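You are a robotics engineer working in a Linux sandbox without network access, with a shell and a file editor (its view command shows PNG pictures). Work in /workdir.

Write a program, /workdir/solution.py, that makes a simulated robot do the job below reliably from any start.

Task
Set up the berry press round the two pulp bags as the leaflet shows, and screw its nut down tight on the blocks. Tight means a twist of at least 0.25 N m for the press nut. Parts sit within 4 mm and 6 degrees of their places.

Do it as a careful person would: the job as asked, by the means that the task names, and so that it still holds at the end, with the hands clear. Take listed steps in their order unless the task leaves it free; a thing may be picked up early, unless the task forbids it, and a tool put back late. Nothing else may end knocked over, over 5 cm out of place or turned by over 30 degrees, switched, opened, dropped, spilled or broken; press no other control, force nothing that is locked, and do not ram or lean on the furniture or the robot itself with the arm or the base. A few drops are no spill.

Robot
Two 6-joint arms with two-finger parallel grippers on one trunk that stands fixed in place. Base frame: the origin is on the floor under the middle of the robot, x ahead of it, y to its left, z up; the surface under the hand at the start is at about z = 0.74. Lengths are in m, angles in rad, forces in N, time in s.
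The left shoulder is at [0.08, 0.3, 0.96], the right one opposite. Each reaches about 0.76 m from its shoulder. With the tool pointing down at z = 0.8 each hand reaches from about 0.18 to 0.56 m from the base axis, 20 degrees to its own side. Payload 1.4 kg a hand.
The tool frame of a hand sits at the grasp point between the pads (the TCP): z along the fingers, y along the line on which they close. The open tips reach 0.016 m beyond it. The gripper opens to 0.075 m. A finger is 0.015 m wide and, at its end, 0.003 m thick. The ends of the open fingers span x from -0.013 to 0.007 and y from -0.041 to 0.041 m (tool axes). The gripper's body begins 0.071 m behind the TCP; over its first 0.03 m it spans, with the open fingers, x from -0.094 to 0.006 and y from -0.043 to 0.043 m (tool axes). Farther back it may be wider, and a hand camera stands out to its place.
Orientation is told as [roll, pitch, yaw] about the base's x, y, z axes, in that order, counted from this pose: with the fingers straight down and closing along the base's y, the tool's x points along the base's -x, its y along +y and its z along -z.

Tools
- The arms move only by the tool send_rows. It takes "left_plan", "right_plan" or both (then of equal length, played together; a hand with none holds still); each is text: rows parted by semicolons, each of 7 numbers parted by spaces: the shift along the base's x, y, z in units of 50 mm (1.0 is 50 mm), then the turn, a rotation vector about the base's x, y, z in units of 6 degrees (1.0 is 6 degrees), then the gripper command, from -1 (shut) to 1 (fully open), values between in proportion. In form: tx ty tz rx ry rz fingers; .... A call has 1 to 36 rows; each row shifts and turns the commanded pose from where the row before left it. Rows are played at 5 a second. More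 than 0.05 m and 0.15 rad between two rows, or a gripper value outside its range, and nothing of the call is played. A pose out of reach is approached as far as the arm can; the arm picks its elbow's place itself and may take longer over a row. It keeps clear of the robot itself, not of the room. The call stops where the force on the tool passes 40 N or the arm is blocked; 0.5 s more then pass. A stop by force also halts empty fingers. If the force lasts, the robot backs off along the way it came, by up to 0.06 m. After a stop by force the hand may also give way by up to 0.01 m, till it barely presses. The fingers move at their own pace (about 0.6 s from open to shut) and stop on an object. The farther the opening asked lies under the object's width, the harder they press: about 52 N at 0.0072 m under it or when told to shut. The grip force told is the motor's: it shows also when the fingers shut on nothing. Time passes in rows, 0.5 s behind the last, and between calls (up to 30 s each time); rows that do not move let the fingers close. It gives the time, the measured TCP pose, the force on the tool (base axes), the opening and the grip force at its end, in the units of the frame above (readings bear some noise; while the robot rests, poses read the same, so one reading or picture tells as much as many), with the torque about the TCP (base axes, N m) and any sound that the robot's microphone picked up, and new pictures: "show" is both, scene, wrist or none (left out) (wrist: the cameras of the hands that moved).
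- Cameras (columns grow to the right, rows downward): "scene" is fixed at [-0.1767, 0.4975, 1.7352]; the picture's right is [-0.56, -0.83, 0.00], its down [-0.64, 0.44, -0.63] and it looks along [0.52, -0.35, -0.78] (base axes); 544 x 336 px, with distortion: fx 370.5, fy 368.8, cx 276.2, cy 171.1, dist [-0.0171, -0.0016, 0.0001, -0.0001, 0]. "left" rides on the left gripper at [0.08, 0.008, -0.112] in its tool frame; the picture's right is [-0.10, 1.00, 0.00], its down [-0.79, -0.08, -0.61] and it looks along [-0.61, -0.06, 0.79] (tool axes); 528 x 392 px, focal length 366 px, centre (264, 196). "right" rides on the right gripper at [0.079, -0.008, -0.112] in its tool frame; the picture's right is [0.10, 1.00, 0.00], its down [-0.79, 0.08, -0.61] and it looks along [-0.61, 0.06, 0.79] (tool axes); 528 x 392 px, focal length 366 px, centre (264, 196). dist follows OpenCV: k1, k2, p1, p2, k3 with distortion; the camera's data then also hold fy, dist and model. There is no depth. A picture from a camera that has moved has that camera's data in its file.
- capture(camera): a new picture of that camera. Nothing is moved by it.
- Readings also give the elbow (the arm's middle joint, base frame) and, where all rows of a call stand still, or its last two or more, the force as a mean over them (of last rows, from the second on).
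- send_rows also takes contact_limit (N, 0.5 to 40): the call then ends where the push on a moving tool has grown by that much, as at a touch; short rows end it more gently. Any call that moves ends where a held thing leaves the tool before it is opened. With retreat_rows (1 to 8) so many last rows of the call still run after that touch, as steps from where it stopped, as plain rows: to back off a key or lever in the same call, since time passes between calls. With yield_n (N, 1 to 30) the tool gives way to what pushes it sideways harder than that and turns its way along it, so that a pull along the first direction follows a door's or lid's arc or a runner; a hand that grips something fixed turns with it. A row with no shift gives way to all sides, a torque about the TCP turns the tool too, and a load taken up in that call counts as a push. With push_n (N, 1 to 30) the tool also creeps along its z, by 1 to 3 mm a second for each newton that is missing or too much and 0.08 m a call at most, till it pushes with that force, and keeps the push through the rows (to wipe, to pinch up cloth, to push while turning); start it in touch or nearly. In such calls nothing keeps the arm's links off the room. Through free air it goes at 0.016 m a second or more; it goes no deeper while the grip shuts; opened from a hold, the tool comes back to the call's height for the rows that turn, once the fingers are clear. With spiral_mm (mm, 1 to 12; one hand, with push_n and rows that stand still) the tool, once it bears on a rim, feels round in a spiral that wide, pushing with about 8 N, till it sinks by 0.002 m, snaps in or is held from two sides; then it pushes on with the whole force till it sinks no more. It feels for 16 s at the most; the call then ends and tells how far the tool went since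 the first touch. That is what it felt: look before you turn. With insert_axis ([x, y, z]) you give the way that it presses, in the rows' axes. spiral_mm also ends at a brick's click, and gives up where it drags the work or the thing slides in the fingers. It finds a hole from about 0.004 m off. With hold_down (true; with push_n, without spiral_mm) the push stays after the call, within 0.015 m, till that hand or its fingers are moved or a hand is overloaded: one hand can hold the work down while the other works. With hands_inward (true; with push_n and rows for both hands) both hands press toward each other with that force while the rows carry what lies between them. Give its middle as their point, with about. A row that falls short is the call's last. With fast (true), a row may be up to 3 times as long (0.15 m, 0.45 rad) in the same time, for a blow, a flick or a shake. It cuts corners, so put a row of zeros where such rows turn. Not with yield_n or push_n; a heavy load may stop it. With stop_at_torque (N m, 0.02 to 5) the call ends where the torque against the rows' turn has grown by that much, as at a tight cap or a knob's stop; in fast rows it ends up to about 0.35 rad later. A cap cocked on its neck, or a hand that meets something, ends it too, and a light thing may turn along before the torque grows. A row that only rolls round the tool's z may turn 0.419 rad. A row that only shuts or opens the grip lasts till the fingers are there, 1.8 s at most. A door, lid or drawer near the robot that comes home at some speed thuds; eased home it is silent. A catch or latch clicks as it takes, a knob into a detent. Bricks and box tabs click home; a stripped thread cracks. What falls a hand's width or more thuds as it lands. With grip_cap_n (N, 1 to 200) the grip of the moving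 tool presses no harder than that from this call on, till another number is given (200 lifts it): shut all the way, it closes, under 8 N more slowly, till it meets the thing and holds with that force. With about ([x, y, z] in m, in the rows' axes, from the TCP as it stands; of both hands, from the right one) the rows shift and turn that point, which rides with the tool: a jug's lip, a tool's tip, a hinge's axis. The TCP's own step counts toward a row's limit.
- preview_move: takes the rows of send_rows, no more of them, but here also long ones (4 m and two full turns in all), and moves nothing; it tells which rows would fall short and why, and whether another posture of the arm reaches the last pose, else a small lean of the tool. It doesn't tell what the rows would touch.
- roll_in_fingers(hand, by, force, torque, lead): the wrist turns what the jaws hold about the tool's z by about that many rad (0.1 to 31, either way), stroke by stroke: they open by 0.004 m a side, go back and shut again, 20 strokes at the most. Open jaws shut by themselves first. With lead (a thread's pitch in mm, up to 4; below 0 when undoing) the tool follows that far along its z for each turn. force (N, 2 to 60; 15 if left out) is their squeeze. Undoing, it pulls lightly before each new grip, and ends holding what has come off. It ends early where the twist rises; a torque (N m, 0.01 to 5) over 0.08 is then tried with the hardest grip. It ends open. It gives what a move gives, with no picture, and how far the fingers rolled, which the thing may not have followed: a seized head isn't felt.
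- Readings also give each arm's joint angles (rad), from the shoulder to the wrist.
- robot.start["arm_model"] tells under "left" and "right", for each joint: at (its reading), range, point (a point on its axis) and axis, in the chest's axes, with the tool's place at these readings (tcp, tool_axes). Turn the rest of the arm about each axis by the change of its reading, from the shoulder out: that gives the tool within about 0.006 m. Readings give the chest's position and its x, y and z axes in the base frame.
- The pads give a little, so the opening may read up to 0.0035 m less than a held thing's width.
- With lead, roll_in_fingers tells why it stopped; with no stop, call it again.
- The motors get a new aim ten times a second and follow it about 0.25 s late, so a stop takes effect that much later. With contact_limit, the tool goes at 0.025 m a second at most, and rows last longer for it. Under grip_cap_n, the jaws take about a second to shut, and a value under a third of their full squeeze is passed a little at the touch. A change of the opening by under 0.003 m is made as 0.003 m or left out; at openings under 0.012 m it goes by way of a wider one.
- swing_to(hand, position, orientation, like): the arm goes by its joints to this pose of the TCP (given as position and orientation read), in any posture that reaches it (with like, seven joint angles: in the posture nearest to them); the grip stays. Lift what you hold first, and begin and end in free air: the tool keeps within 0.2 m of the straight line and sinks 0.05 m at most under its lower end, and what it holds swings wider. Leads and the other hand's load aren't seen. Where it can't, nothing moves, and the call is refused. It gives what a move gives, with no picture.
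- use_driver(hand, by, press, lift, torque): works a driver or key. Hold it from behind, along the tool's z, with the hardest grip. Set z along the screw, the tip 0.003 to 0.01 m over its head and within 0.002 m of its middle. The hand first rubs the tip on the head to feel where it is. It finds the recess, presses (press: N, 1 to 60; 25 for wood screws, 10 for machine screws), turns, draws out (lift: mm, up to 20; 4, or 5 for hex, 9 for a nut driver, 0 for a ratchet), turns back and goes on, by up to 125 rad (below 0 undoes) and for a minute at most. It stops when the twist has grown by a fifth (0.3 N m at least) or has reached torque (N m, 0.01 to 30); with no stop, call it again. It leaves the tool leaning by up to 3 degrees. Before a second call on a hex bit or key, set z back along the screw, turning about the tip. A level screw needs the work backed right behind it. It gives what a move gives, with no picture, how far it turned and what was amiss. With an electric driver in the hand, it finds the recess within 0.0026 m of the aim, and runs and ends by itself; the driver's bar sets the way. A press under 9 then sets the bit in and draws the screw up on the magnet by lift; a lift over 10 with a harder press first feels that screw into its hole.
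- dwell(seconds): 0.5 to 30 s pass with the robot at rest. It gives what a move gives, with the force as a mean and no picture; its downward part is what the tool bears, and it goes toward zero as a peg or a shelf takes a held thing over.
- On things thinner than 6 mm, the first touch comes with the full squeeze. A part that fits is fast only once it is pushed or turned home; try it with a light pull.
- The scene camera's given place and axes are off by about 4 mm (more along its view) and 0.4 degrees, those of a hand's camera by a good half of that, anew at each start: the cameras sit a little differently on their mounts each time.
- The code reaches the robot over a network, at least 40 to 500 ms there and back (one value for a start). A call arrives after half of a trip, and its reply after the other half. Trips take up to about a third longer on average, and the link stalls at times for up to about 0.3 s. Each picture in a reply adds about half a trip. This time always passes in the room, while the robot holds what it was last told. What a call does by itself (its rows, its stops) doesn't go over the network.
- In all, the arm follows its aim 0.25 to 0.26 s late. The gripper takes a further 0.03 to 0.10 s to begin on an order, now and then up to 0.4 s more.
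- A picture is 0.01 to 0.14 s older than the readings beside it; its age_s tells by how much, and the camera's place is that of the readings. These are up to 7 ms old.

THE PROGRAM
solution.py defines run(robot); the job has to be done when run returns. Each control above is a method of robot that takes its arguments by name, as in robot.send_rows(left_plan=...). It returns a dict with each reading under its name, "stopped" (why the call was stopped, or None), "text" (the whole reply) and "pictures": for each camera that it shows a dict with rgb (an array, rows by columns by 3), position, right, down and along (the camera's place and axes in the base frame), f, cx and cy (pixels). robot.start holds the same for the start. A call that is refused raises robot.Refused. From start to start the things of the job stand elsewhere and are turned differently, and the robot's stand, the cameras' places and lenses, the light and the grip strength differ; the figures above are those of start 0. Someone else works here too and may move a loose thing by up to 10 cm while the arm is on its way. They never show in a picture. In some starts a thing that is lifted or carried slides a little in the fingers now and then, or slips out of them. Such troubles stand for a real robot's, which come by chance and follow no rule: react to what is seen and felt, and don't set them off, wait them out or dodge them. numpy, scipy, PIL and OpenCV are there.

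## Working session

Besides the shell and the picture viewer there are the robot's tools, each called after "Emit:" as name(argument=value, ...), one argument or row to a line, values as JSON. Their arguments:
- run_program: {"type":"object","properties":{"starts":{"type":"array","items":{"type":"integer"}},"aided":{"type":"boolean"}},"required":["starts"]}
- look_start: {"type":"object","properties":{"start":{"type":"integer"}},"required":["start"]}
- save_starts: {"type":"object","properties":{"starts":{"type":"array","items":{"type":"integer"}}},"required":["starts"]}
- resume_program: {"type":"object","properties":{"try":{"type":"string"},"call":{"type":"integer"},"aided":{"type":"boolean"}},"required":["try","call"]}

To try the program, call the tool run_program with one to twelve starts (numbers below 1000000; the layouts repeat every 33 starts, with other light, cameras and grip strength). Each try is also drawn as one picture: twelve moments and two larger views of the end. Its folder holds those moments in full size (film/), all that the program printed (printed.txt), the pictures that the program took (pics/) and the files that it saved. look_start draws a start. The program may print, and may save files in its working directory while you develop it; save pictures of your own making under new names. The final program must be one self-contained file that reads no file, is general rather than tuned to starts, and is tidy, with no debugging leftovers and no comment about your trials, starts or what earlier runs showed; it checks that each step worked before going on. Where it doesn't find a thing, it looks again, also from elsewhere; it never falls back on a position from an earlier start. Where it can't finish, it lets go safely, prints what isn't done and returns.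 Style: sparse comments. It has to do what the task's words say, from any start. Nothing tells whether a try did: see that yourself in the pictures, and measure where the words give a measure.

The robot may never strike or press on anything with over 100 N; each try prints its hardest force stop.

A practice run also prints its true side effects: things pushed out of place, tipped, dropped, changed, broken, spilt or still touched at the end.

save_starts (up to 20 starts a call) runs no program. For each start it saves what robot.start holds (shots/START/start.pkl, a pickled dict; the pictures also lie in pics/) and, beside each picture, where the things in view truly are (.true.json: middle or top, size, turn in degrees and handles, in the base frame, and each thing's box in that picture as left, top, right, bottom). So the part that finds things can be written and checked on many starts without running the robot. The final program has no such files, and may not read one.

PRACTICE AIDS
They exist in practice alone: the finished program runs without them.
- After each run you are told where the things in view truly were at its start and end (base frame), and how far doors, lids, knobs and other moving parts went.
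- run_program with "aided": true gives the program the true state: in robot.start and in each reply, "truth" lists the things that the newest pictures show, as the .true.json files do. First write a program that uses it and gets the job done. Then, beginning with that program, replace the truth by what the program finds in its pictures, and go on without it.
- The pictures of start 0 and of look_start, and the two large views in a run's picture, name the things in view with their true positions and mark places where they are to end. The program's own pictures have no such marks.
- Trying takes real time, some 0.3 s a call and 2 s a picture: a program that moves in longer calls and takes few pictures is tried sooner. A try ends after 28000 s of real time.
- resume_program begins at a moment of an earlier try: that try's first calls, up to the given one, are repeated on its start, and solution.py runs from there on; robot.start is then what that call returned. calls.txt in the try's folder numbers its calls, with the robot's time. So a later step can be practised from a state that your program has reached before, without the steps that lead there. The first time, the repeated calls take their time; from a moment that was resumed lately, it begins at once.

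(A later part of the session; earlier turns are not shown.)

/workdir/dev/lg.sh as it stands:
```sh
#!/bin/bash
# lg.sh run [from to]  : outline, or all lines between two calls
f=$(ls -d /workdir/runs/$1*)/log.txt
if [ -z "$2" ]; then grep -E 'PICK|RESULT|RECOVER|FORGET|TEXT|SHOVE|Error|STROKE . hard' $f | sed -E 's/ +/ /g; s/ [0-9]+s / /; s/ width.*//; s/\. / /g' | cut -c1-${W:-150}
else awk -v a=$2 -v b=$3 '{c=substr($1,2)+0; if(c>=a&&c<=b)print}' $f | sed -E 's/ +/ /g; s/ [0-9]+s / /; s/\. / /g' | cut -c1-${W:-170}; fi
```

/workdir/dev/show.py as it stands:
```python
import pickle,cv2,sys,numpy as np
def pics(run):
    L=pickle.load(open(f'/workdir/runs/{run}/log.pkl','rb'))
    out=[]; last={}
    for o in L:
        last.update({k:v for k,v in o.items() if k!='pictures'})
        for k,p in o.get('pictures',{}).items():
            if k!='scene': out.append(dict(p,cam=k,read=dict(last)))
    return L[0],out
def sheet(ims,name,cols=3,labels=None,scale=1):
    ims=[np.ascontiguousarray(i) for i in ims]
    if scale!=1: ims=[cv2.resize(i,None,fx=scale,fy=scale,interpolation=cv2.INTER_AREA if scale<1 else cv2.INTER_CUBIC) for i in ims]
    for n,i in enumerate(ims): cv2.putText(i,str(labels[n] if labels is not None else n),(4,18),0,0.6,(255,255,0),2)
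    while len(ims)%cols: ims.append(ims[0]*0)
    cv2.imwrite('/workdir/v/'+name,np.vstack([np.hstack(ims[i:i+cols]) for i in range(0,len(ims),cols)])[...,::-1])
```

Emit:
run_program(
  starts=[100,104,105,107,108,109,110,112,113,114,121,126],
)

```text
start 100: the program ran to its end; ended at 404 s after 102 calls; force stops 0; side effects: none; picture: runs/026_start100/film.png
truly, at the start (base frame, m): pulp bag middle [0.592, -0.149, 0.771], turned -76.0 degrees; basket half middle [0.598, -0.331, 0.787], turned 0.0 degrees; brass staple middle [0.305, -0.19, 0.766], turned -95.0 degrees; half-round board middle [0.292, 0.218, 0.758], turned -107.0 degrees; press block middle [0.405, -0.213, 0.753], turned -33.0 degrees; pulp bag middle [0.514, 0.216, 0.771], turned 93.0 degrees; basket half middle [0.415, 0.398, 0.787], turned -23.0 degrees; brass staple middle [0.31, -0.124, 0.766], turned -95.0 degrees; half-round board middle [0.525, 0.12, 0.758], turned -113.0 degrees; press block middle [0.444, -0.392, 0.753], turned 33.0 degrees; press nut middle [0.322, 0.018, 0.758], turned -112.0 degrees; staple holder middle [0.307, -0.157, 0.754], turned -95.0 degrees; leaflet middle [0.77, 0.218, 0.873], turned -85.0 degrees
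truly, at the end (base frame, m): pulp bag middle [0.488, -0.055, 0.816], turned -88.0 degrees; basket half middle [0.743, -0.382, 0.776], turned 68.0 degrees; brass staple middle [0.305, -0.19, 0.766], turned -95.0 degrees; half-round board middle [0.292, 0.218, 0.758], turned -107.0 degrees; press block middle [0.405, -0.213, 0.753], turned -33.0 degrees; pulp bag middle [0.49, 0.015, 0.816], turned 87.0 degrees; basket half middle [0.49, 0.02, 0.827], turned 90.0 degrees; brass staple middle [0.31, -0.124, 0.766], turned -95.0 degrees; half-round board middle [0.525, 0.12, 0.758], turned -113.0 degrees; press block middle [0.444, -0.392, 0.753], turned 33.0 degrees; press nut middle [0.322, 0.018, 0.758], turned -112.0 degrees; staple holder middle [0.307, -0.157, 0.754], turned -95.0 degrees
Setback: the half slipped from the right hand.
Setback: no way to move a half was found.
Setback: no way to move a half was found.
Setback: no way to move a half was found.
Not done: a half is not in its place; a staple is not in its place; a staple is not in its place; a board is not in its place; a board is not in its place; a block is not in its place; a block is not in its place; a nut is not in its place; the nut is not tight.
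misfits bag 0.64 bag 0.55 hal 0.11 | real 689s

start 104: the program ran to its end; ended at 1344 s after 402 calls; force stops 0; side effects: none; picture: runs/026_start104/film.png
truly, at the start (base frame, m): pulp bag middle [0.629, -0.17, 0.771], turned -56.0 degrees; basket half middle [0.62, -0.43, 0.787], turned 73.0 degrees; brass staple middle [0.267, -0.236, 0.766], turned -90.0 degrees; half-round board middle [0.338, 0.139, 0.758], turned 70.0 degrees; press block middle [0.538, -0.274, 0.753], turned -171.0 degrees; pulp bag middle [0.539, 0.084, 0.771], turned -177.0 degrees; basket half middle [0.502, 0.306, 0.787], turned 156.0 degrees; brass staple middle [0.267, -0.17, 0.766], turned -90.0 degrees; half-round board middle [0.344, 0.309, 0.758], turned -91.0 degrees; press block middle [0.369, -0.332, 0.753], turned 82.0 degrees; press nut middle [0.343, -0.065, 0.758], turned 94.0 degrees; staple holder middle [0.267, -0.203, 0.754], turned -90.0 degrees; leaflet middle [0.735, 0.197, 0.873], turned -89.0 degrees
truly, at the end (base frame, m): basket half middle [0.491, -0.11, 0.827], turned -90.0 degrees; brass staple middle [0.407, -0.069, 0.857], turned -88.0 degrees; half-round board middle [0.489, -0.034, 0.865], turned 90.0 degrees; press block middle [0.468, -0.069, 0.896], turned -91.0 degrees; pulp bag middle [0.489, -0.106, 0.816], turned -88.0 degrees; basket half middle [0.491, -0.03, 0.827], turned 90.0 degrees; brass staple middle [0.575, -0.071, 0.857], turned -88.0 degrees; half-round board middle [0.491, -0.105, 0.865], turned -91.0 degrees; press block middle [0.515, -0.069, 0.896], turned 91.0 degrees; press nut middle [0.49, -0.07, 0.927], turned 74.0 degrees; staple holder middle [0.267, -0.203, 0.754], turned -90.0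 degrees
The press is set up and its nut is tight.
misfits bag 0.74 bag 0.53 boa 0.35 boa 0.41 blo 0.31 blo 0.29 nut 0.13 sta 0.27 sta 0.16 hal 0.30 hal 0.13 | real 2095s

start 105: the program ran to its end; ended at 813 s after 213 calls; force stops 0; side effects: none; picture: runs/026_start105/film.png
truly, at the start (base frame, m): pulp bag middle [0.433, -0.135, 0.771], turned 79.0 degrees; basket half middle [0.643, -0.121, 0.787], turned -61.0 degrees; half-round board middle [0.388, 0.352, 0.758], turned 174.0 degrees; press block middle [0.466, -0.244, 0.753], turned -15.0 degrees; pulp bag middle [0.542, 0.165, 0.771], turned -62.0 degrees; basket half middle [0.438, 0.475, 0.787], turned 95.0 degrees; half-round board middle [0.294, 0.373, 0.758], turned 178.0 degrees; press block middle [0.515, -0.364, 0.753], turned 160.0 degrees; press nut middle [0.355, 0.231, 0.758], turned -180.0 degrees; staple holder middle [0.353, -0.012, 0.754], turned -63.0 degrees; leaflet middle [0.733, 0.211, 0.873], turned -90.0 degrees
truly, at the end (base frame, m): pulp bag middle [0.489, 0.064, 0.816], turned 88.0 degrees; basket half middle [0.492, -0.009, 0.827], turned -90.0 degrees; brass staple middle [0.575, 0.03, 0.857], turned -85.0 degrees; half-round board middle [0.388, 0.352, 0.758], turned 174.0 degrees; press block middle [0.466, -0.244, 0.753], turned -15.0 degrees; pulp bag middle [0.49, -0.004, 0.816], turned -87.0 degrees; basket half middle [0.49, 0.069, 0.827], turned 90.0 degrees; brass staple middle [0.364, 0.012, 0.78], turned -150.0 degrees; half-round board middle [0.294, 0.373, 0.758], turned 178.0 degrees; press block middle [0.515, -0.364, 0.753], turned 160.0 degrees; press nut middle [0.355, 0.231, 0.758], turned -180.0 degrees;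 staple holder middle [0.353, -0.012, 0.754], turned -63.0 degrees
Setback: the staple slipped from the left hand.
Setback: not found: staple.
Setback: not found: staple.
Setback: not found: staple.
Not done: a staple is not in its place; a board is not in its place; a board is not in its place; a block is not in its place; a block is not in its place; a nut is not in its place; the nut is not tight.
misfits bag 0.60 bag 0.70 sta 0.18 hal 0.22 hal 0.53 | real 1347s

start 107: the program ran to its end; ended at 1277 s after 400 calls; force stops 0; side effects: none; picture: runs/026_start107/film.png
truly, at the start (base frame, m): pulp bag middle [0.527, -0.163, 0.771], turned 125.0 degrees; basket half middle [0.569, -0.372, 0.787], turned 56.0 degrees; brass staple middle [0.293, -0.091, 0.766], turned -87.0 degrees; half-round board middle [0.372, 0.203, 0.758], turned -88.0 degrees; press block middle [0.329, -0.196, 0.753], turned -89.0 degrees; pulp bag middle [0.547, 0.167, 0.771], turned 103.0 degrees; basket half middle [0.472, 0.389, 0.787], turned 162.0 degrees; brass staple middle [0.29, -0.025, 0.766], turned -87.0 degrees; half-round board middle [0.332, 0.327, 0.758], turned -163.0 degrees; press block middle [0.403, -0.32, 0.753], turned -99.0 degrees; press nut middle [0.303, 0.091, 0.758], turned 19.0 degrees; staple holder middle [0.292, -0.058, 0.754], turned -87.0 degrees; leaflet middle [0.774, 0.2, 0.873], turned -81.0 degrees
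truly, at the end (base frame, m): pulp bag middle [0.491, -0.057, 0.816], turned -90.0 degrees; basket half middle [0.49, -0.06, 0.827], turned -90.0 degrees; brass staple middle [0.407, -0.021, 0.857], turned -90.0 degrees; half-round board middle [0.49, -0.056, 0.865], turned -90.0 degrees; press block middle [0.468, -0.02, 0.896], turned -91.0 degrees; basket half middle [0.49, 0.019, 0.827], turned 90.0 degrees; brass staple middle [0.574, -0.02, 0.857], turned -91.0 degrees; half-round board middle [0.491, 0.015, 0.865], turned 89.0 degrees; press block middle [0.513, -0.019, 0.896], turned -90.0 degrees; press nut middle [0.49, -0.02, 0.927], turned 59.0 degrees; staple holder middle [0.292, -0.058, 0.754], turned -87.0 degrees
The press is set up and its nut is tight.
misfits bag 0.86 bag 0.32 boa 0.06 boa 0.31 blo 0.63 blo 0.19 nut 0.15 sta 0.31 sta 0.35 hal 0.22 hal 0.29 | real 2018s

start 108: the program ran to its end; ended at 1242 s after 406 calls; force stops 1, the hardest at 40 N; side effects: none; picture: runs/026_start108/film.png
truly, at the start (base frame, m): pulp bag middle [0.456, -0.154, 0.771], turned -151.0 degrees; basket half middle [0.657, -0.084, 0.787], turned 56.0 degrees; brass staple middle [0.285, -0.171, 0.766], turned -103.0 degrees; half-round board middle [0.348, 0.221, 0.758], turned 101.0 degrees; press block middle [0.287, -0.286, 0.753], turned 122.0 degrees; pulp bag middle [0.578, 0.252, 0.771], turned 8.0 degrees; basket half middle [0.521, 0.411, 0.787], turned -90.0 degrees; brass staple middle [0.3, -0.107, 0.766], turned -103.0 degrees; half-round board middle [0.325, 0.342, 0.758], turned 97.0 degrees; press block middle [0.412, -0.338, 0.753], turned -99.0 degrees; press nut middle [0.331, 0.054, 0.758], turned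 73.0 degrees; staple holder middle [0.292, -0.139, 0.754], turned -103.0 degrees; leaflet middle [0.748, 0.271, 0.873], turned -90.0 degrees
truly, at the end (base frame, m): pulp bag middle [0.492, -0.007, 0.816], turned -90.0 degrees; basket half middle [0.492, 0.07, 0.827], turned 90.0 degrees; brass staple middle [0.408, 0.031, 0.857], turned -93.0 degrees; half-round board middle [0.489, 0.067, 0.865], turned 90.0 degrees; press block middle [0.468, 0.031, 0.896], turned -90.0 degrees; basket half middle [0.49, -0.009, 0.827], turned -90.0 degrees; brass staple middle [0.574, 0.031, 0.857], turned -94.0 degrees; half-round board middle [0.491, -0.006, 0.865], turned -91.0 degrees; press block middle [0.514, 0.03, 0.896], turned -91.0 degrees; press nut middle [0.49, 0.03, 0.927], turned 62.0 degrees; staple holder middle [0.293, -0.139, 0.754], turned -103.0 degrees
Setback: the right arm was stopped.
Setback: the right arm was stopped.
Setback: the right arm was stopped.
The press is set up and its nut is tight.
misfits bag 0.48 bag 0.69 boa 0.39 boa 0.26 blo 0.53 blo 0.28 nut 0.07 sta 0.22 sta 0.28 hal 0.47 hal 0.26 | real 1943s

start 109: the program ran to its end; ended at 1636 s after 507 calls; force stops 2, the hardest at 45 N; side effects: none; picture: runs/026_start109/film.png
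truly, at the start (base frame, m): pulp bag middle [0.623, -0.148, 0.771], turned 180.0 degrees; basket half middle [0.536, -0.282, 0.787], turned -94.0 degrees; brass staple middle [0.315, -0.168, 0.766], turned -108.0 degrees; half-round board middle [0.336, 0.164, 0.758], turned 103.0 degrees; press block middle [0.34, -0.266, 0.753], turned 57.0 degrees; pulp bag middle [0.525, 0.113, 0.771], turned 71.0 degrees; basket half middle [0.498, 0.345, 0.787], turned -46.0 degrees; brass staple middle [0.335, -0.106, 0.766], turned -108.0 degrees; half-round board middle [0.325, 0.31, 0.758], turned -175.0 degrees; press block middle [0.403, -0.406, 0.753], turned 162.0 degrees; press nut middle [0.312, 0.043, 0.758], turned -95.0 degrees; staple holder middle [0.325, -0.137, 0.754], turned -108.0 degrees; leaflet middle [0.741, 0.237, 0.873], turned -82.0 degrees
truly, at the end (base frame, m): pulp bag middle [0.489, -0.054, 0.816], turned -88.0 degrees; basket half middle [0.492, -0.06, 0.827], turned -90.0 degrees; brass staple middle [0.407, -0.021, 0.857], turned -86.0 degrees; half-round board middle [0.49, 0.017, 0.865], turned 90.0 degrees; press block middle [0.467, -0.02, 0.896], turned 89.0 degrees; basket half middle [0.49, 0.018, 0.827], turned 90.0 degrees; half-round board middle [0.49, -0.055, 0.865], turned -90.0 degrees; press block middle [0.515, -0.02, 0.896], turned -91.0 degrees; press nut middle [0.49, -0.02, 0.927], turned -137.0 degrees; staple holder middle [0.325, -0.136, 0.754], turned -108.0 degrees
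Setback: the right arm was stopped.
Setback: the right arm was stopped.
Setback: the right arm was stopped.
Setback: the right arm was stopped.
Setback: the right arm was stopped.
Setback: the right arm was stopped.
Setback: the right arm was stopped.
Setback: the right arm was stopped.
Setback: the right arm was stopped.
The press is set up and its nut is tight.
misfits bag 0.58 boa 0.36 boa 0.16 blo 0.23 blo 0.28 nut 0.09 sta 0.20 sta 0.25 bag 0.83 hal 0.36 hal 0.36 | real 2423s

start 110: the program ran to its end; ended at 915 s after 261 calls; force stops 0; side effects: none; picture: runs/026_start110/film.png
truly, at the start (base frame, m): pulp bag middle [0.555, -0.149, 0.771], turned 57.0 degrees; basket half middle [0.57, -0.379, 0.787], turned -53.0 degrees; brass staple middle [0.341, -0.135, 0.766], turned -80.0 degrees; half-round board middle [0.422, 0.219, 0.758], turned 59.0 degrees; press block middle [0.745, -0.079, 0.753], turned -61.0 degrees; pulp bag middle [0.608, 0.213, 0.771], turned 88.0 degrees; basket half middle [0.511, 0.418, 0.787], turned 3.0 degrees; brass staple middle [0.33, -0.07, 0.766], turned -80.0 degrees; half-round board middle [0.338, 0.412, 0.758], turned 168.0 degrees; press block middle [0.425, -0.254, 0.753], turned 94.0 degrees; press nut middle [0.351, 0.045, 0.758], turned -131.0 degrees; staple holder middle [0.336, -0.103, 0.754], turned -80.0 degrees; leaflet middle [0.797, 0.285, 0.873], turned -89.0 degrees
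truly, at the end (base frame, m): pulp bag middle [0.543, -0.007, 0.816], turned -88.0 degrees; basket half middle [0.539, -0.011, 0.827], turned -90.0 degrees; brass staple middle [0.457, 0.03, 0.857], turned -92.0 degrees; half-round board middle [0.538, 0.067, 0.865], turned 90.0 degrees; press block middle [0.733, -0.033, 0.753], turned -60.0 degrees; pulp bag middle [0.538, 0.066, 0.816], turned 88.0 degrees; basket half middle [0.54, 0.069, 0.827], turned 90.0 degrees; brass staple middle [0.623, 0.028, 0.857], turned -93.0 degrees; half-round board middle [0.541, -0.006, 0.865], turned -90.0 degrees; press block middle [0.565, 0.029, 0.896], turned 85.0 degrees; press nut middle [0.351, 0.045, 0.758], turned -131.0 degrees; staple holder middle [0.336, -0.103, 0.754], turned -80.0 degrees
Setback: the board is not where it was.
Setback: no way to move a block was found.
Setback: no way to move a block was found.
Setback: no way to move a block was found.
Not done: a block is not in its place; a nut is not in its place; the nut is not tight.
misfits bag 0.65 bag 0.53 boa 0.59 blo 0.80 sta 0.18 sta 0.22 hal 0.28 hal 0.22 boa 0.19 | real 1513s

start 112: the program ran to its end; ended at 1208 s after 400 calls; force stops 0; side effects: none; picture: runs/026_start112/film.png
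truly, at the start (base frame, m): pulp bag middle [0.444, -0.133, 0.771], turned 49.0 degrees; basket half middle [0.575, -0.322, 0.787], turned -54.0 degrees; brass staple middle [0.318, -0.164, 0.766], turned -106.0 degrees; half-round board middle [0.348, 0.215, 0.758], turned 61.0 degrees; press block middle [0.409, -0.364, 0.753], turned -87.0 degrees; pulp bag middle [0.522, 0.199, 0.771], turned 83.0 degrees; basket half middle [0.488, 0.393, 0.787], turned 128.0 degrees; brass staple middle [0.336, -0.101, 0.766], turned -106.0 degrees; half-round board middle [0.302, 0.415, 0.758], turned -105.0 degrees; press block middle [0.62, -0.093, 0.753], turned 162.0 degrees; press nut middle [0.337, 0.017, 0.758], turned 76.0 degrees; staple holder middle [0.327, -0.132, 0.754], turned -106.0 degrees; leaflet middle [0.76, 0.3, 0.873], turned -82.0 degrees
truly, at the end (base frame, m): pulp bag middle [0.487, -0.006, 0.816], turned -88.0 degrees; basket half middle [0.489, -0.009, 0.827], turned -89.0 degrees; brass staple middle [0.405, 0.03, 0.857], turned -91.0 degrees; half-round board middle [0.491, 0.065, 0.865], turned 90.0 degrees; press block middle [0.515, 0.029, 0.896], turned 89.0 degrees; basket half middle [0.49, 0.071, 0.827], turned 90.0 degrees; brass staple middle [0.572, 0.031, 0.857], turned -91.0 degrees; half-round board middle [0.489, -0.005, 0.865], turned -90.0 degrees; press block middle [0.465, 0.031, 0.896], turned -91.0 degrees; press nut middle [0.49, 0.03, 0.927], turned 52.0 degrees; staple holder middle [0.327, -0.133, 0.754], turned -106.0 degrees
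Setback: the bag is not where it was.
Setback: the board slipped from the left hand.
The press is set up and its nut is tight.
misfits bag 0.50 boa 0.34 blo 0.38 nut 0.08 sta 0.14 sta 0.25 bag 0.92 hal 0.29 hal 0.33 boa 0.30 blo 0.24 | real 1902s

start 113: the program ran to its end; ended at 1255 s after 377 calls; force stops 0; side effects: none; picture: runs/026_start113/film.png
truly, at the start (base frame, m): basket half middle [0.588, -0.334, 0.787], turned -96.0 degrees; brass staple middle [0.344, -0.184, 0.766], turned -84.0 degrees; half-round board middle [0.333, 0.255, 0.758], turned 65.0 degrees; press block middle [0.507, -0.205, 0.753], turned -10.0 degrees; pulp bag middle [0.517, 0.184, 0.771], turned 75.0 degrees; basket half middle [0.554, 0.376, 0.787], turned 173.0 degrees; brass staple middle [0.337, -0.119, 0.766], turned -84.0 degrees; half-round board middle [0.38, 0.415, 0.758], turned -114.0 degrees; press block middle [0.393, -0.314, 0.753], turned -153.0 degrees; staple holder middle [0.34, -0.152, 0.754], turned -84.0 degrees; leaflet middle [0.755, 0.373, 0.873], turned -89.0 degrees
truly, at the end (base frame, m): pulp bag middle [0.491, 0.065, 0.816], turned 88.0 degrees; basket half middle [0.49, -0.01, 0.827], turned -90.0 degrees; brass staple middle [0.406, 0.029, 0.857], turned -86.0 degrees; half-round board middle [0.49, 0.065, 0.865], turned 90.0 degrees; press block middle [0.467, 0.029, 0.896], turned 90.0 degrees; pulp bag middle [0.491, -0.005, 0.816], turned -88.0 degrees; basket half middle [0.489, 0.069, 0.827], turned 90.0 degrees; brass staple middle [0.573, 0.029, 0.857], turned -86.0 degrees; half-round board middle [0.49, -0.006, 0.865], turned -90.0 degrees; press block middle [0.515, 0.028, 0.896], turned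 -92.0 degrees; press nut middle [0.49, 0.03, 0.927], turned -13.0 degrees; staple holder middle [0.341, -0.152, 0.754], turned -84.0 degrees
Setback: the bag is not where it was.
The press is set up and its nut is tight.
misfits bag 0.46 boa 0.25 boa 0.19 blo 0.34 blo 0.45 nut 0.07 sta 0.09 sta 0.23 bag 0.47 hal 0.21 hal 0.30 | real 1912s

start 114: the program ran to its end; ended at 1117 s after 378 calls; force stops 0; side effects: none; picture: runs/026_start114/film.png
truly, at the start (base frame, m): pulp bag middle [0.452, -0.242, 0.771], turned -61.0 degrees; basket half middle [0.632, -0.309, 0.787], turned -65.0 degrees; brass staple middle [0.268, -0.183, 0.766], turned -89.0 degrees; press block middle [0.368, -0.369, 0.753], turned 60.0 degrees; pulp bag middle [0.477, 0.196, 0.771], turned -104.0 degrees; basket half middle [0.496, 0.357, 0.787], turned 119.0 degrees; brass staple middle [0.266, -0.117, 0.766], turned -89.0 degrees; half-round board middle [0.315, 0.301, 0.758], turned 57.0 degrees; press block middle [0.396, -0.478, 0.753], turned 151.0 degrees; press nut middle [0.346, -0.093, 0.758], turned 84.0 degrees; staple holder middle [0.267, -0.15, 0.754], turned -89.0 degrees; leaflet middle [0.72, 0.217, 0.873], turned -86.0 degrees
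truly, at the end (base frame, m): basket half middle [0.491, -0.109, 0.827], turned -90.0 degrees; brass staple middle [0.406, -0.069, 0.857], turned -86.0 degrees; half-round board middle [0.492, -0.034, 0.865], turned 90.0 degrees; press block middle [0.513, -0.069, 0.896], turned -91.0 degrees; pulp bag middle [0.491, -0.107, 0.816], turned -89.0 degrees; basket half middle [0.49, -0.03, 0.827], turned 90.0 degrees; brass staple middle [0.574, -0.07, 0.857], turned -87.0 degrees; half-round board middle [0.489, -0.105, 0.865], turned -90.0 degrees; press block middle [0.465, -0.071, 0.896], turned -91.0 degrees; press nut middle [0.49, -0.07, 0.927], turned 58.0 degrees; staple holder middle [0.267, -0.15, 0.754], turned -88.0 degrees
The press is set up and its nut is tight.
misfits bag 0.72 bag 0.40 boa 0.35 boa 0.38 blo 0.30 blo 0.40 nut 0.08 sta 0.45 sta 0.38 hal 0.38 hal 0.17 | real 1833s

start 121: the program ran to its end; ended at 1632 s after 464 calls; force stops 0; side effects: none; picture: runs/026_start121/film.png
truly, at the start (base frame, m): pulp bag middle [0.603, -0.148, 0.771], turned 17.0 degrees; basket half middle [0.557, -0.346, 0.787], turned -174.0 degrees; brass staple middle [0.277, -0.258, 0.766], turned -94.0 degrees; half-round board middle [0.33, 0.131, 0.758], turned -89.0 degrees; press block middle [0.337, -0.473, 0.753], turned -67.0 degrees; pulp bag middle [0.51, 0.147, 0.771], turned -80.0 degrees; basket half middle [0.508, 0.362, 0.787], turned 47.0 degrees; brass staple middle [0.281, -0.192, 0.766], turned -94.0 degrees; half-round board middle [0.336, 0.28, 0.758], turned -135.0 degrees; press block middle [0.482, -0.356, 0.753], turned -91.0 degrees; press nut middle [0.342, 0.021, 0.758], turned 167.0 degrees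; staple holder middle [0.279, -0.225, 0.754], turned -94.0 degrees; leaflet middle [0.768, 0.19, 0.873], turned -80.0 degrees
truly, at the end (base frame, m): basket half middle [0.491, -0.059, 0.827], turned -90.0 degrees; brass staple middle [0.407, -0.019, 0.857], turned -86.0 degrees; half-round board middle [0.49, 0.016, 0.865], turned 90.0 degrees; press block middle [0.467, -0.02, 0.896], turned 88.0 degrees; pulp bag middle [0.492, -0.056, 0.816], turned -89.0 degrees; basket half middle [0.49, 0.021, 0.827], turned 90.0 degrees; brass staple middle [0.573, -0.02, 0.857], turned -87.0 degrees; half-round board middle [0.488, -0.055, 0.865], turned -90.0 degrees; press block middle [0.515, -0.022, 0.896], turned -90.0 degrees; press nut middle [0.49, -0.02, 0.927], turned -167.0 degrees; staple holder middle [0.28, -0.225, 0.754], turned -93.0 degrees
Setback: the bag is not where it was.
Setback: the right arm has no clear way.
Setback: the right arm has no clear way.
Setback: the right arm has no clear way.
The press is set up and its nut is tight.
misfits boa 0.10 boa 0.57 blo 0.39 blo 0.25 nut 0.07 sta 0.32 sta 0.24 bag 0.29 bag 0.57 hal 0.34 hal 0.18 | real 2550s

start 126: the program ran to its end; ended at 1374 s after 382 calls; force stops 0; side effects: none; picture: runs/026_start126/film.png
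truly, at the start (base frame, m): pulp bag middle [0.683, -0.072, 0.771], turned 173.0 degrees; basket half middle [0.601, -0.373, 0.787], turned 6.0 degrees; half-round board middle [0.351, 0.229, 0.758], turned 27.0 degrees; press block middle [0.443, -0.402, 0.753], turned -15.0 degrees; pulp bag middle [0.486, 0.229, 0.771], turned 119.0 degrees; basket half middle [0.562, 0.345, 0.787], turned 87.0 degrees; brass staple middle [0.378, -0.048, 0.766], turned -74.0 degrees; half-round board middle [0.452, 0.468, 0.758], turned -110.0 degrees; press block middle [0.378, -0.222, 0.753], turned -105.0 degrees; press nut middle [0.393, 0.078, 0.758], turned -137.0 degrees; staple holder middle [0.387, -0.079, 0.754], turned -74.0 degrees; leaflet middle [0.803, 0.337, 0.873], turned -87.0 degrees
truly, at the end (base frame, m): pulp bag middle [0.54, -0.005, 0.816], turned -88.0 degrees; basket half middle [0.542, -0.01, 0.827], turned -90.0 degrees; brass staple middle [0.458, 0.03, 0.857], turned -85.0 degrees; half-round board middle [0.541, 0.064, 0.865], turned 90.0 degrees; press block middle [0.517, 0.032, 0.896], turned 90.0 degrees; pulp bag middle [0.54, 0.066, 0.816], turned 88.0 degrees; basket half middle [0.541, 0.07, 0.827], turned 90.0 degrees; brass staple middle [0.625, 0.03, 0.857], turned -85.0 degrees; half-round board middle [0.54, -0.005, 0.865], turned -90.0 degrees; press block middle [0.565, 0.028, 0.896], turned -92.0 degrees; press nut middle [0.54, 0.03, 0.927], turned -180.0 degrees; staple holder middle [0.387, -0.079, 0.754], turned -74.0 degrees
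The press is set up and its nut is tight.
misfits bag 0.60 boa 0.24 boa 0.26 blo 0.35 blo 0.64 nut 0.03 sta 0.34 sta 0.47 bag 0.53 hal 0.59 hal 0.25 | real 1984s
```

```bash
cd /workdir; echo == 100; dev/lg.sh 026_start100 40 102 | grep -v trial | cut -c1-200 | head -50; echo == 105;  W=130 dev/lg.sh 026_start105 | tail -12
```

```text
== 100
c40 move r 4 [0.6 1.7 1.5|0.1 -0.2 0.1] F [-0 -1 -1.] op 50.1
c41 move r 4 [-1.0 -0.0 -0.0|-0.3 0.1 0.2] F [-5 -5 3.] op 50.1
c42 see rl bag n142 e0.50 c0.84 [-0.0 0.0 -0.1|-0.0 -0.2 -0.1] 
c42 see rl bag n144 e0.52 c0.85 [-0.1 0.3 -0.3|-0.2 -0.5 -0.2] 
c42 let go [0.0 0.0 0.2|-0.4 -0.3 0.0]
c43 move r 1 [-0.0 -0.5 -0.1|0.0 0.1 0.1] F [-2 -3 1.] op 50.1
c45 move r 4 [-0.7 -0.9 -2.5|-0.1 0.1 -0.0] F [ 2 -0 -4.] op 59.1
c46 see rl bag n92 e0.60 c0.90 [-2.2 0.7 0.2|-0.2 0.4 1.3] 
c46 RESULT bag [-3.4 0.6 0.2|-0.2 0.4 1.7] misfit 0.57
c46 PICK half(409,396,788 y-23 l0) left grip [58 41 98.] tilt 14 width 8.6
c47 move r 1 [0.5 -0.4 -0.8|-0.2 -0.2 -0.1] F [ 1 1 -2.] op 59.1
c48 move l 1 [-1.0 0.2 -0.8|-0.1 0.3 0.0] F [-1 0 1.] op 29.0
c48 see l half n549 e0.71 c0.88 [-1.2 0.7 0.0|-0.0 0.0 0.3] 
c49 move l 4 [-0.2 -0.7 -0.8|-0.1 -0.0 0.0] F [-0 -0 -1.] op 29.0
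c50 move l 4 [1.9 -0.0 0.9|-0.0 -0.5 0.1] F [-2 -1 2.] op 29.0
c50 see l half n720 e0.68 c0.87 [-0.3 -0.0 0.0|-0.0 0.0 0.1] 
c51 move l 4 [-1.1 -0.5 -0.5|0.0 0.1 -0.0] F [ 1 -1 1.] op 29.0
c53 move l 4 [-1.7 -0.3 -0.8|-0.1 0.3 0.1] F [ 1 -1 -6.] op 8.7
c53 see l half n707 e0.69 c0.87 [0.0 -0.4 -0.3|0.1 -0.0 -0.0] 
c53 see l half n706 e0.69 c0.87 [0.1 -0.4 -0.3|0.1 -0.0 -0.0] 
c53 PUT half 1 [ 0.483 -0.022 0.78 ] cost 0.0
c54 move l 2 [1.3 -2.1 -0.1|-0.3 -0.5 0.8] F [-0 0 -1.] op 8.7
c54 see l half n682 e0.65 c0.84 [3.6 0.3 0.3|-0.1 2.1 0.0] 
c54 see l half n665 e0.68 c0.86 [3.9 0.5 1.1|-0.3 2.4 0.0] 
c55 move r 1 [1.0 -0.2 -3.1|-0.4 -0.1 -0.3] F [6 0 1.] op 0.0
c56 see lr half n661 e0.67 c0.86 [0.2 0.1 0.9|-0.1 0.2 0.0] 
c56 see lr half n666 e0.68 c0.86 [0.1 0.2 1.6|-0.2 0.2 0.1] 
c57 move l 4 [0.6 0.4 1.9|-0.1 0.2 -0.3] F [-0 1 -0.] op 8.7
c58 see lr half n551 e0.67 c0.85 [0.1 0.0 0.2|-0.0 0.1 0.0] 
c58 see lr half n562 e0.66 c0.85 [0.0 0.0 0.3|0.0 0.1 0.0] 
c59 move l 4 [-0.8 0.6 -1.2|0.1 0.2 -0.3] F [ 7 -4 -1.] op 8.7
c60 move l 4 [0.3 -0.1 0.7|-0.0 0.0 -0.4] F [-5 4 -3.] op 8.7
c61 move l 4 [-0.4 -0.2 0.5|-0.1 -0.0 0.1] F [0 0 2.] op 8.7
c62 see lr half n515 e0.66 c0.85 [0.1 -0.0 0.0|0.0 0.1 0.0] 
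c62 see lr half n517 e0.67 c0.85 [0.1 -0.1 0.0|0.1 0.1 0.0] 
c62 let go [0.0 0.0 0.4|-0.1 0.1 -0.0]
c63 move l 1 [0.1 0.7 0.1|0.1 0.1 0.0] F [-0 0 2.] op 8.7
c65 move l 4 [-1.0 0.0 -1.6|0.2 0.2 -0.1] F [-4 4 -2.] op 17.7
c66 see lr half n450 e0.56 c0.75 [-0.0 0.1 0.1|0.1 0.1 -0.1] 
c66 RESULT half [-0.8 -0.3 0.1|0.1 0.1 -0.1] misfit 0.20
c66 PICK half(592,-334,788 y0 l0) right grip [ 61 -35 96.] tilt 21 width 8.6
c67 move l 1 [-0.7 0.6 1.6|0.2 0.0 0.3] F [3 0 2.] op 17.7
c69 move r 1 [0.4 -0.8 0.3|0.1 -0.0 0.0] F [ 4 -1 1.] op 29.0
c69 see r half n447 e0.70 c0.88 [0.6 -1.2 0.1|0.0 0.1 -0.0] 
c70 move r 4 [-1.1 0.0 1.2|0.3 0.2 -0.2] F [-10 5 -1.] op 29.0
c71 move r 4 [0.8 1.4 1.3|0.1 -0.2 0.1] F [-2 1 3.] op 29.0
c71 see r half n429 e0.70 c0.86 [-0.3 0.4 0.0|0.0 0.1 0.2] 
c72 move r 4 [-3.1 1.0 -2.6|0.4 0.9 -0.0] F [ 6 -2 -0.] op 29.0
c73 move r 4 [0.7 -0.3 -0.5|-0.2 -0.3 -0.1] F [-1 -0 -3.] op 29.0
c75 move r 4 [0.3 -0.7 0.1|-0.2 -0.3 -0.2] F [ 2 -1 -2.] op 12.2
== 105
c72 PICK half(443,475,788 y93 l0) left grip [69 16 98.] tilt 14
c93 RESULT half [-0.8 -0.8 -0.1|0.2 -0.1 -0.1] misfit 0.30
c93 PICK half(639,-127,787 y-61 l0) right grip [ 69 -16 98.] tilt 35
c112 RESULT half [1.4 0.9 0.2|0.0 -0.0 0.0] misfit 0.41
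c112 PICK staple(365,-41,766 y-64 l0) left grip [ 0 -1 49.] tilt 40
c131 RESULT staple [0.4 0.1 -0.2|0.2 0.2 -1.5] misfit 0.26
c131 PICK staple(336,18,766 y-63 l0) left grip [ 0 6 49.] tilt 8
c140 TEXT ['stopped in row 7 (left hand): the held thing left the tool; the commanded pose is now the measured one']
c140 FORGET staple(346,30,863 y-42 l2)
c140 RECOVER the staple slipped from the left hand
c163 RECOVER the staple slipped from the left hand
c187 RECOVER the staple slipped from the left hand
```

```bash
cd /workdir; echo == 108; W=220 dev/lg.sh 026_start108 | grep -B2 -A2 -E 'TEXT|RECOVER' | head -40; echo == 109;  W=200 dev/lg.sh 026_start109 | grep -B1 -E 'TEXT|RECOVER' | head -50
```

```text
== 108
c0 RECOVER 
c6 PICK bag(446,-160,771 y-152 l0) left grip [ 34 -34 60.] tilt 42
c24 RESULT bag [0.5 -1.1 0.5|-0.2 0.9 0.3] misfit 0.42
--
c154 RESULT staple [0.9 -0.1 -0.4|-0.2 0.1 -0.2] misfit 0.26
c154 PICK board(348,218,758 y99 l0) right grip [34 13 33.] tilt 56
c156 TEXT ["right hand out of reach, approached as far as the arm can: row 14 (row 14: the arm would meet the robot's body; short by 0.007 m and 0.017 rad)"]
c156 RECOVER the right arm was stopped
c164 PICK board(348,218,758 y99 l0) left grip [34 13 33.] tilt 56
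c184 RESULT board [-0.7 1.3 -0.2|-0.1 -0.3 0.2] misfit 0.41
--
c201 RESULT board [0.2 -0.1 0.2|-0.1 -0.4 -0.2] stop
c201 PICK board(331,346,759 y-5 l0) right grip [ 34 -13 33.] tilt 56
c203 TEXT ['right hand out of reach, approached as far as the arm can: row 3 (row 3: the arm is stretched; short by 0.008 m and 0.017 rad)']
c203 RECOVER the right arm was stopped
c204 TEXT ['stopped in row 2 (right hand): the force on the tool passed its limit at 40 N (the readings are from after the stop); the commanded pose is now the measured one']
c204 RECOVER the right arm was stopped
c211 PICK board(331,345,759 y-5 l0) right grip [ 34 -13 33.] tilt 56
c231 RESULT board [1.3 -0.4 -0.3|-0.3 -0.3 -0.3] misfit 0.26
== 109
c0 RECOVER 
--
c69 PICK bag(635,-205,772 y162 l1) right grip [36 -6 50.] tilt 49
c71 TEXT ['stopped in row 28 (right hand): the force on the tool passed its limit at 45 N (the readings are from after the stop); the commanded pose is now the measured one']
c71 RECOVER the right arm was stopped
--
c95 PICK bag(644,-219,772 y155 l2) right grip [36 -6 59.] tilt 49
c105 TEXT ['stopped in row 18 (right hand): the force on the tool passed its limit at 40 N (the readings are from after the stop); the commanded pose is now the measured one']
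c105 RECOVER the right arm was stopped
--
c305 PICK board(337,158,758 y102 l0) right grip [34 13 33.] tilt 56
c307 TEXT ["right hand out of reach, approached as far as the arm can: row 15 (row 15: the arm would meet the robot's body; short by 0.009 m and 0.017 rad)"]
c307 RECOVER the right arm was stopped
c308 TEXT ["right hand out of reach, approached as far as the arm can: row 2 (row 2: the arm would meet the robot's body; short by 0.004 m and 0.0 rad)"]
c308 RECOVER the right arm was stopped
c309 TEXT ["right hand out of reach, approached as far as the arm can: row 1 (row 1: the arm would meet the robot's body; short by 0.003 m and 0.0 rad)"]
c309 RECOVER the right arm was stopped
c310 TEXT ["right hand out of reach, approached as far as the arm can: row 1 (row 1: the arm would meet the robot's body; short by 0.004 m and 0.0 rad)"]
c310 RECOVER the right arm was stopped
c311 TEXT ["right hand out of reach, approached as far as the arm can: row 1 (row 1: the arm would meet the robot's body; short by 0.004 m and 0.0 rad)"]
c311 RECOVER the right arm was stopped
c312 TEXT ["right hand out of reach, approached as far as the arm can: row 1 (row 1: the arm would meet the robot's body; short by 0.004 m and 0.0 rad)"]
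c312 RECOVER the right arm was stopped
c313 TEXT ["right hand out of reach, approached as far as the arm can: row 1 (row 1: the arm would meet the robot's body; short by 0.004 m and 0.0 rad)"]
c313 RECOVER the right arm was stopped
```

```bash
cd /workdir; dev/lg.sh 026_start108 201 206 | grep -v trial | cut -c1-130; echo; dev/lg.sh 026_start109 44 72 | grep -v -E 'trial|see' | cut -c1-130 | tail -24;  dev/lg.sh 026_start109 95 106 | grep -v trial | cut -c1-130; cat dev/off.py; cat dev/ov.py
```

```text
c201 see lr board n232 e0.78 c0.93 [-0.4 -0.2 0.2|-0.1 -0.4 -0.2] 
c201 RESULT board [0.2 -0.1 0.2|-0.1 -0.4 -0.2] stop
c201 PICK board(331,346,759 y-5 l0) right grip [ 34 -13 33.] tilt 56 width 17.2
c202 move l 1 [-0.4 0.4 0.8|0.0 0.2 -0.1] F [ 2 0 -2.] op 26.7
c203 TEXT ['right hand out of reach, approached as far as the arm can: row 3 (row 3: the arm is stretched; short by 0.008 m and 0.
c203 RECOVER the right arm was stopped
c203 SURVEY
c204 TEXT ['stopped in row 2 (right hand): the force on the tool passed its limit at 40 N (the readings are from after the stop); 
c204 FOUND [ 0.215 -0.585 0.92 0.645] press(481,23,836 y-1 l0) leaflet(750,257,873 y-91 l0) bag(485,-14,817 y-90 l1) bag(484,57,81
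c204 RECOVER the right arm was stopped
c204 SURVEY
c205 move r 3 [-3.0 -2.1 -7.2|0.7 0.7 -0.6] F [ 2 -1 1.] op 0.0

c48 SHOVED True bag(613,-192,771 y164 l0)
c48 FORGET bag(613,-192,771 y164 l0)
c48 SURVEY
c49 move r 1 [-1.4 0.7 -1.9|0.1 0.3 -0.1] F [4 0 1.] op 0.0
c55 FOUND [ 0.22 -0.635 0.93 0.58 ] press(482,-29,836 y-1 l0) leaflet(743,224,873 y-82 l0) bag(488,6,817 y85 l1) holder(319,-143,7
c55 SHOVE bag(626,-196,772 y173 l1)
c56 move l 1 [0.4 0.3 -0.4|-0.0 -0.1 -0.0] F [-0 0 -1.] op 0.0
c57 move r 1 [-0.3 -0.5 -0.0|-0.0 0.2 -0.1] F [-6 -2 2.] op 0.0
c58 move r 4 [-0.9 -0.2 1.1|0.0 -0.0 0.1] F [-2 -1 2.] op 0.0
c59 move r 1 [-0.7 -0.1 0.2|0.1 0.1 0.2] F [-7 -2 1.] op 0.0
c60 move r 9 [-1.9 2.3 -0.2|0.8 0.3 0.5] F [-10 -2 3.] op 0.0
c61 move r 4 [-2.0 -1.2 -2.2|-0.2 0.5 0.1] F [ 9 3 -3.] op 0.0
c62 move r 4 [-0.9 -0.9 -3.0|-0.2 0.4 0.1] F [ 0 0 -2.] op 0.0
c62 SHOVED True bag(636,-205,772 y161 l1)
c62 FORGET bag(636,-205,772 y161 l1)
c62 SURVEY
c63 move r 1 [-0.3 -0.0 -0.3|0.1 -0.1 0.0] F [4 0 3.] op 0.0
c69 FOUND [ 0.22 -0.635 0.93 0.58 ] press(482,-29,836 y-1 l0) leaflet(743,223,873 y-82 l0) bag(488,6,817 y85 l1) holder(319,-143,7
c69 PICK bag(635,-205,772 y162 l1) right grip [36 -6 50.] tilt 49 width 52.0
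c70 move l 1 [0.0 -0.3 -0.6|-0.1 -0.1 -0.2] F [-4 -1 -3.] op 0.0
c71 TEXT ['stopped in row 28 (right hand): the force on the tool passed its limit at 45 N (the readings are from after the stop); 
c71 RECOVER the right arm was stopped
c71 SURVEY
c72 move r 1 [4.0 -0.9 8.5|-1.3 -1.4 1.4] F [ 4 -1 2.] op 0.0
c95 FOUND [ 0.22 -0.635 0.93 0.58 ] press(482,-29,836 y-1 l0) leaflet(743,223,873 y-82 l0) bag(488,6,817 y85 l1) holder(319,-143,7
c95 PICK bag(644,-219,772 y155 l2) right grip [36 -6 59.] tilt 49 width 52.0
c96 move l 1 [0.2 0.1 0.0|0.3 -0.5 -0.3] F [4 1 2.] op 0.0
c97 move r 1 [7.2 0.3 15.9|0.4 -3.1 -0.9] F [2 0 2.] op 72.3
c97 see r bag n74 e0.87 c0.87 [0.6 -3.5 -0.3|-0.6 0.7 -0.3] BAD:half
c98 move r 4 [2.1 0.8 7.2|0.5 -1.4 -0.4] F [-8 1 -0.] op 72.3
c99 move r 4 [-0.7 0.9 -2.3|0.3 -0.4 -0.1] F [-1 -0 -2.] op 72.3
c100 move r 4 [0.4 1.0 0.8|0.1 -0.8 -0.1] F [-0 -0 2.] op 72.3
c100 see r bag n113 e0.69 c0.78 [1.1 0.5 -0.0|-0.4 -0.8 -0.2] 
c101 move r 4 [-1.3 0.3 -5.1|0.1 0.2 0.0] F [ 2 0 -2.] op 72.3
c102 move r 4 [-0.0 -0.2 -0.7|0.1 -0.5 -0.1] F [11 -1 -2.] op 72.3
c104 move r 4 [2.4 -0.5 5.2|-0.0 -0.8 -0.1] F [ 3 -0 -2.] op 50.8
c104 see r bag n122 e0.60 c0.76 [-0.3 -0.9 -2.3|0.7 0.5 -0.8] BAD:bag BAD:half
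c104 see r bag n119 e0.61 c0.76 [-0.0 -1.0 -3.2|0.9 0.6 -0.7] BAD:bag BAD:half
c104 PUT bag None [0.477 0.2 0.74 ] cost 0.0
c105 TEXT ['stopped in row 18 (right hand): the force on the tool passed its limit at 40 N (the readings are from after the stop);
c105 RECOVER the right arm was stopped
c106 move r 4 [2.6 0.3 6.2|1.0 -1.3 -0.1] F [-2 -2 -6.] op 50.8
c106 PUT bag None [0.478 0.171 0.74 ] cost 0.0
exec(open('/workdir/dev/dbg.py').read())
def offline(run, call):
    run=glob.glob('/workdir/runs/'+run+'*')[0]
    class R: pass
    r=R(); r.start=pickle.load(open(run+'/start.pkl','rb')); r.Refused=Exception
    os.makedirs('/tmp/off',exist_ok=True); os.chdir('/tmp/off')
    j=Dbg(r); j.load(run+'/st/%03d.pkl'%call,False); j.run=run; j.mot=pickle.load(open(run+'/mot.pkl','rb')); os.chdir('/workdir')
    for a in j.arms: j.driver.shot(a,r.start['pictures'][a.side])
    return j
def lows(j,arm,q,op):
    for (sh,T),n in zip(arm.bodies(q,op),'fa fb palm cam wrist fore upper'.split()):
        P=apply(T,sh.probes); near=min((sh2.distance(apply(inv(S),P),0.05).min(),k) for k,(sh2,S) in enumerate(j.planner.obstacles()))
        print(n,'low %.1f'%((P[:,2].min()-TABLE)*1e3),'near %.1f'%(near[0]*1e3),(j.scene.things+[None])[near[1]] and j.scene.things[near[1]].kind,end=' | ')
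    print()
def stance(j,n):
    for m in j.mot:
        if m['n']<=n: j.arms[m['side']=='right'].q=m['q']
def shot_at(j,n,side,op=None):
    stance(j,n); arm=j.arms[side=='right']
    if op is not None: arm.opening=op
    pic=dict(pickle.load(open(j.run+'/start.pkl','rb'))['pictures'][side]); pic['rgb']=cv2.imread(j.run+'/ov/%03d_%s_raw.jpg'%(n,side))[...,::-1].copy()
    j.driver.shot(arm,pic); j.driver.shot(arm,pic)
    return j.driver.shot(arm,pic)
def zoom(j,sh,t,z,size=440):
    u,v=sh.view.project(apply(inv(sh.arm.eye(sh.stance[sh.arm][0])),t.middle()))
    return cv2.getRectSubPix(picture(j.scene,sh,z),(size,size),(u*z,v*z))
import sys,cv2,glob
sys.path.insert(0,'/workdir/dev')
from show import sheet
# ov.py run cols scale crop(x0,y0,x1,y1|all) names...
run=glob.glob('/workdir/runs/'+sys.argv[1]+'*')[0]; cols=int(sys.argv[2]); sc=float(sys.argv[3]); crop=None if sys.argv[4]=='all' else list(map(int,sys.argv[4].split(',')))
ims=[];lab=[]
for n in sys.argv[5:]:
    raw=n.endswith('!'); n=n.rstrip('!'); k=int(n[:-1]); side='left' if n[-1]=='l' else 'right'
    f=f'{run}/ov/{k:03d}_{side}_raw.jpg' if raw else f'{run}/ov/{k:03d}_{side}.jpg'
    im=cv2.imread(f)
    if im is None: print('no',f); continue
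    im=im[...,::-1]
    if raw: im=(255*(im/255.)**0.75).astype('uint8')
    if crop: im=im[crop[1]:crop[3],crop[0]:crop[2]]
    ims.append(im); lab.append(n)
sheet(ims,'a.png',cols,lab,sc)
```

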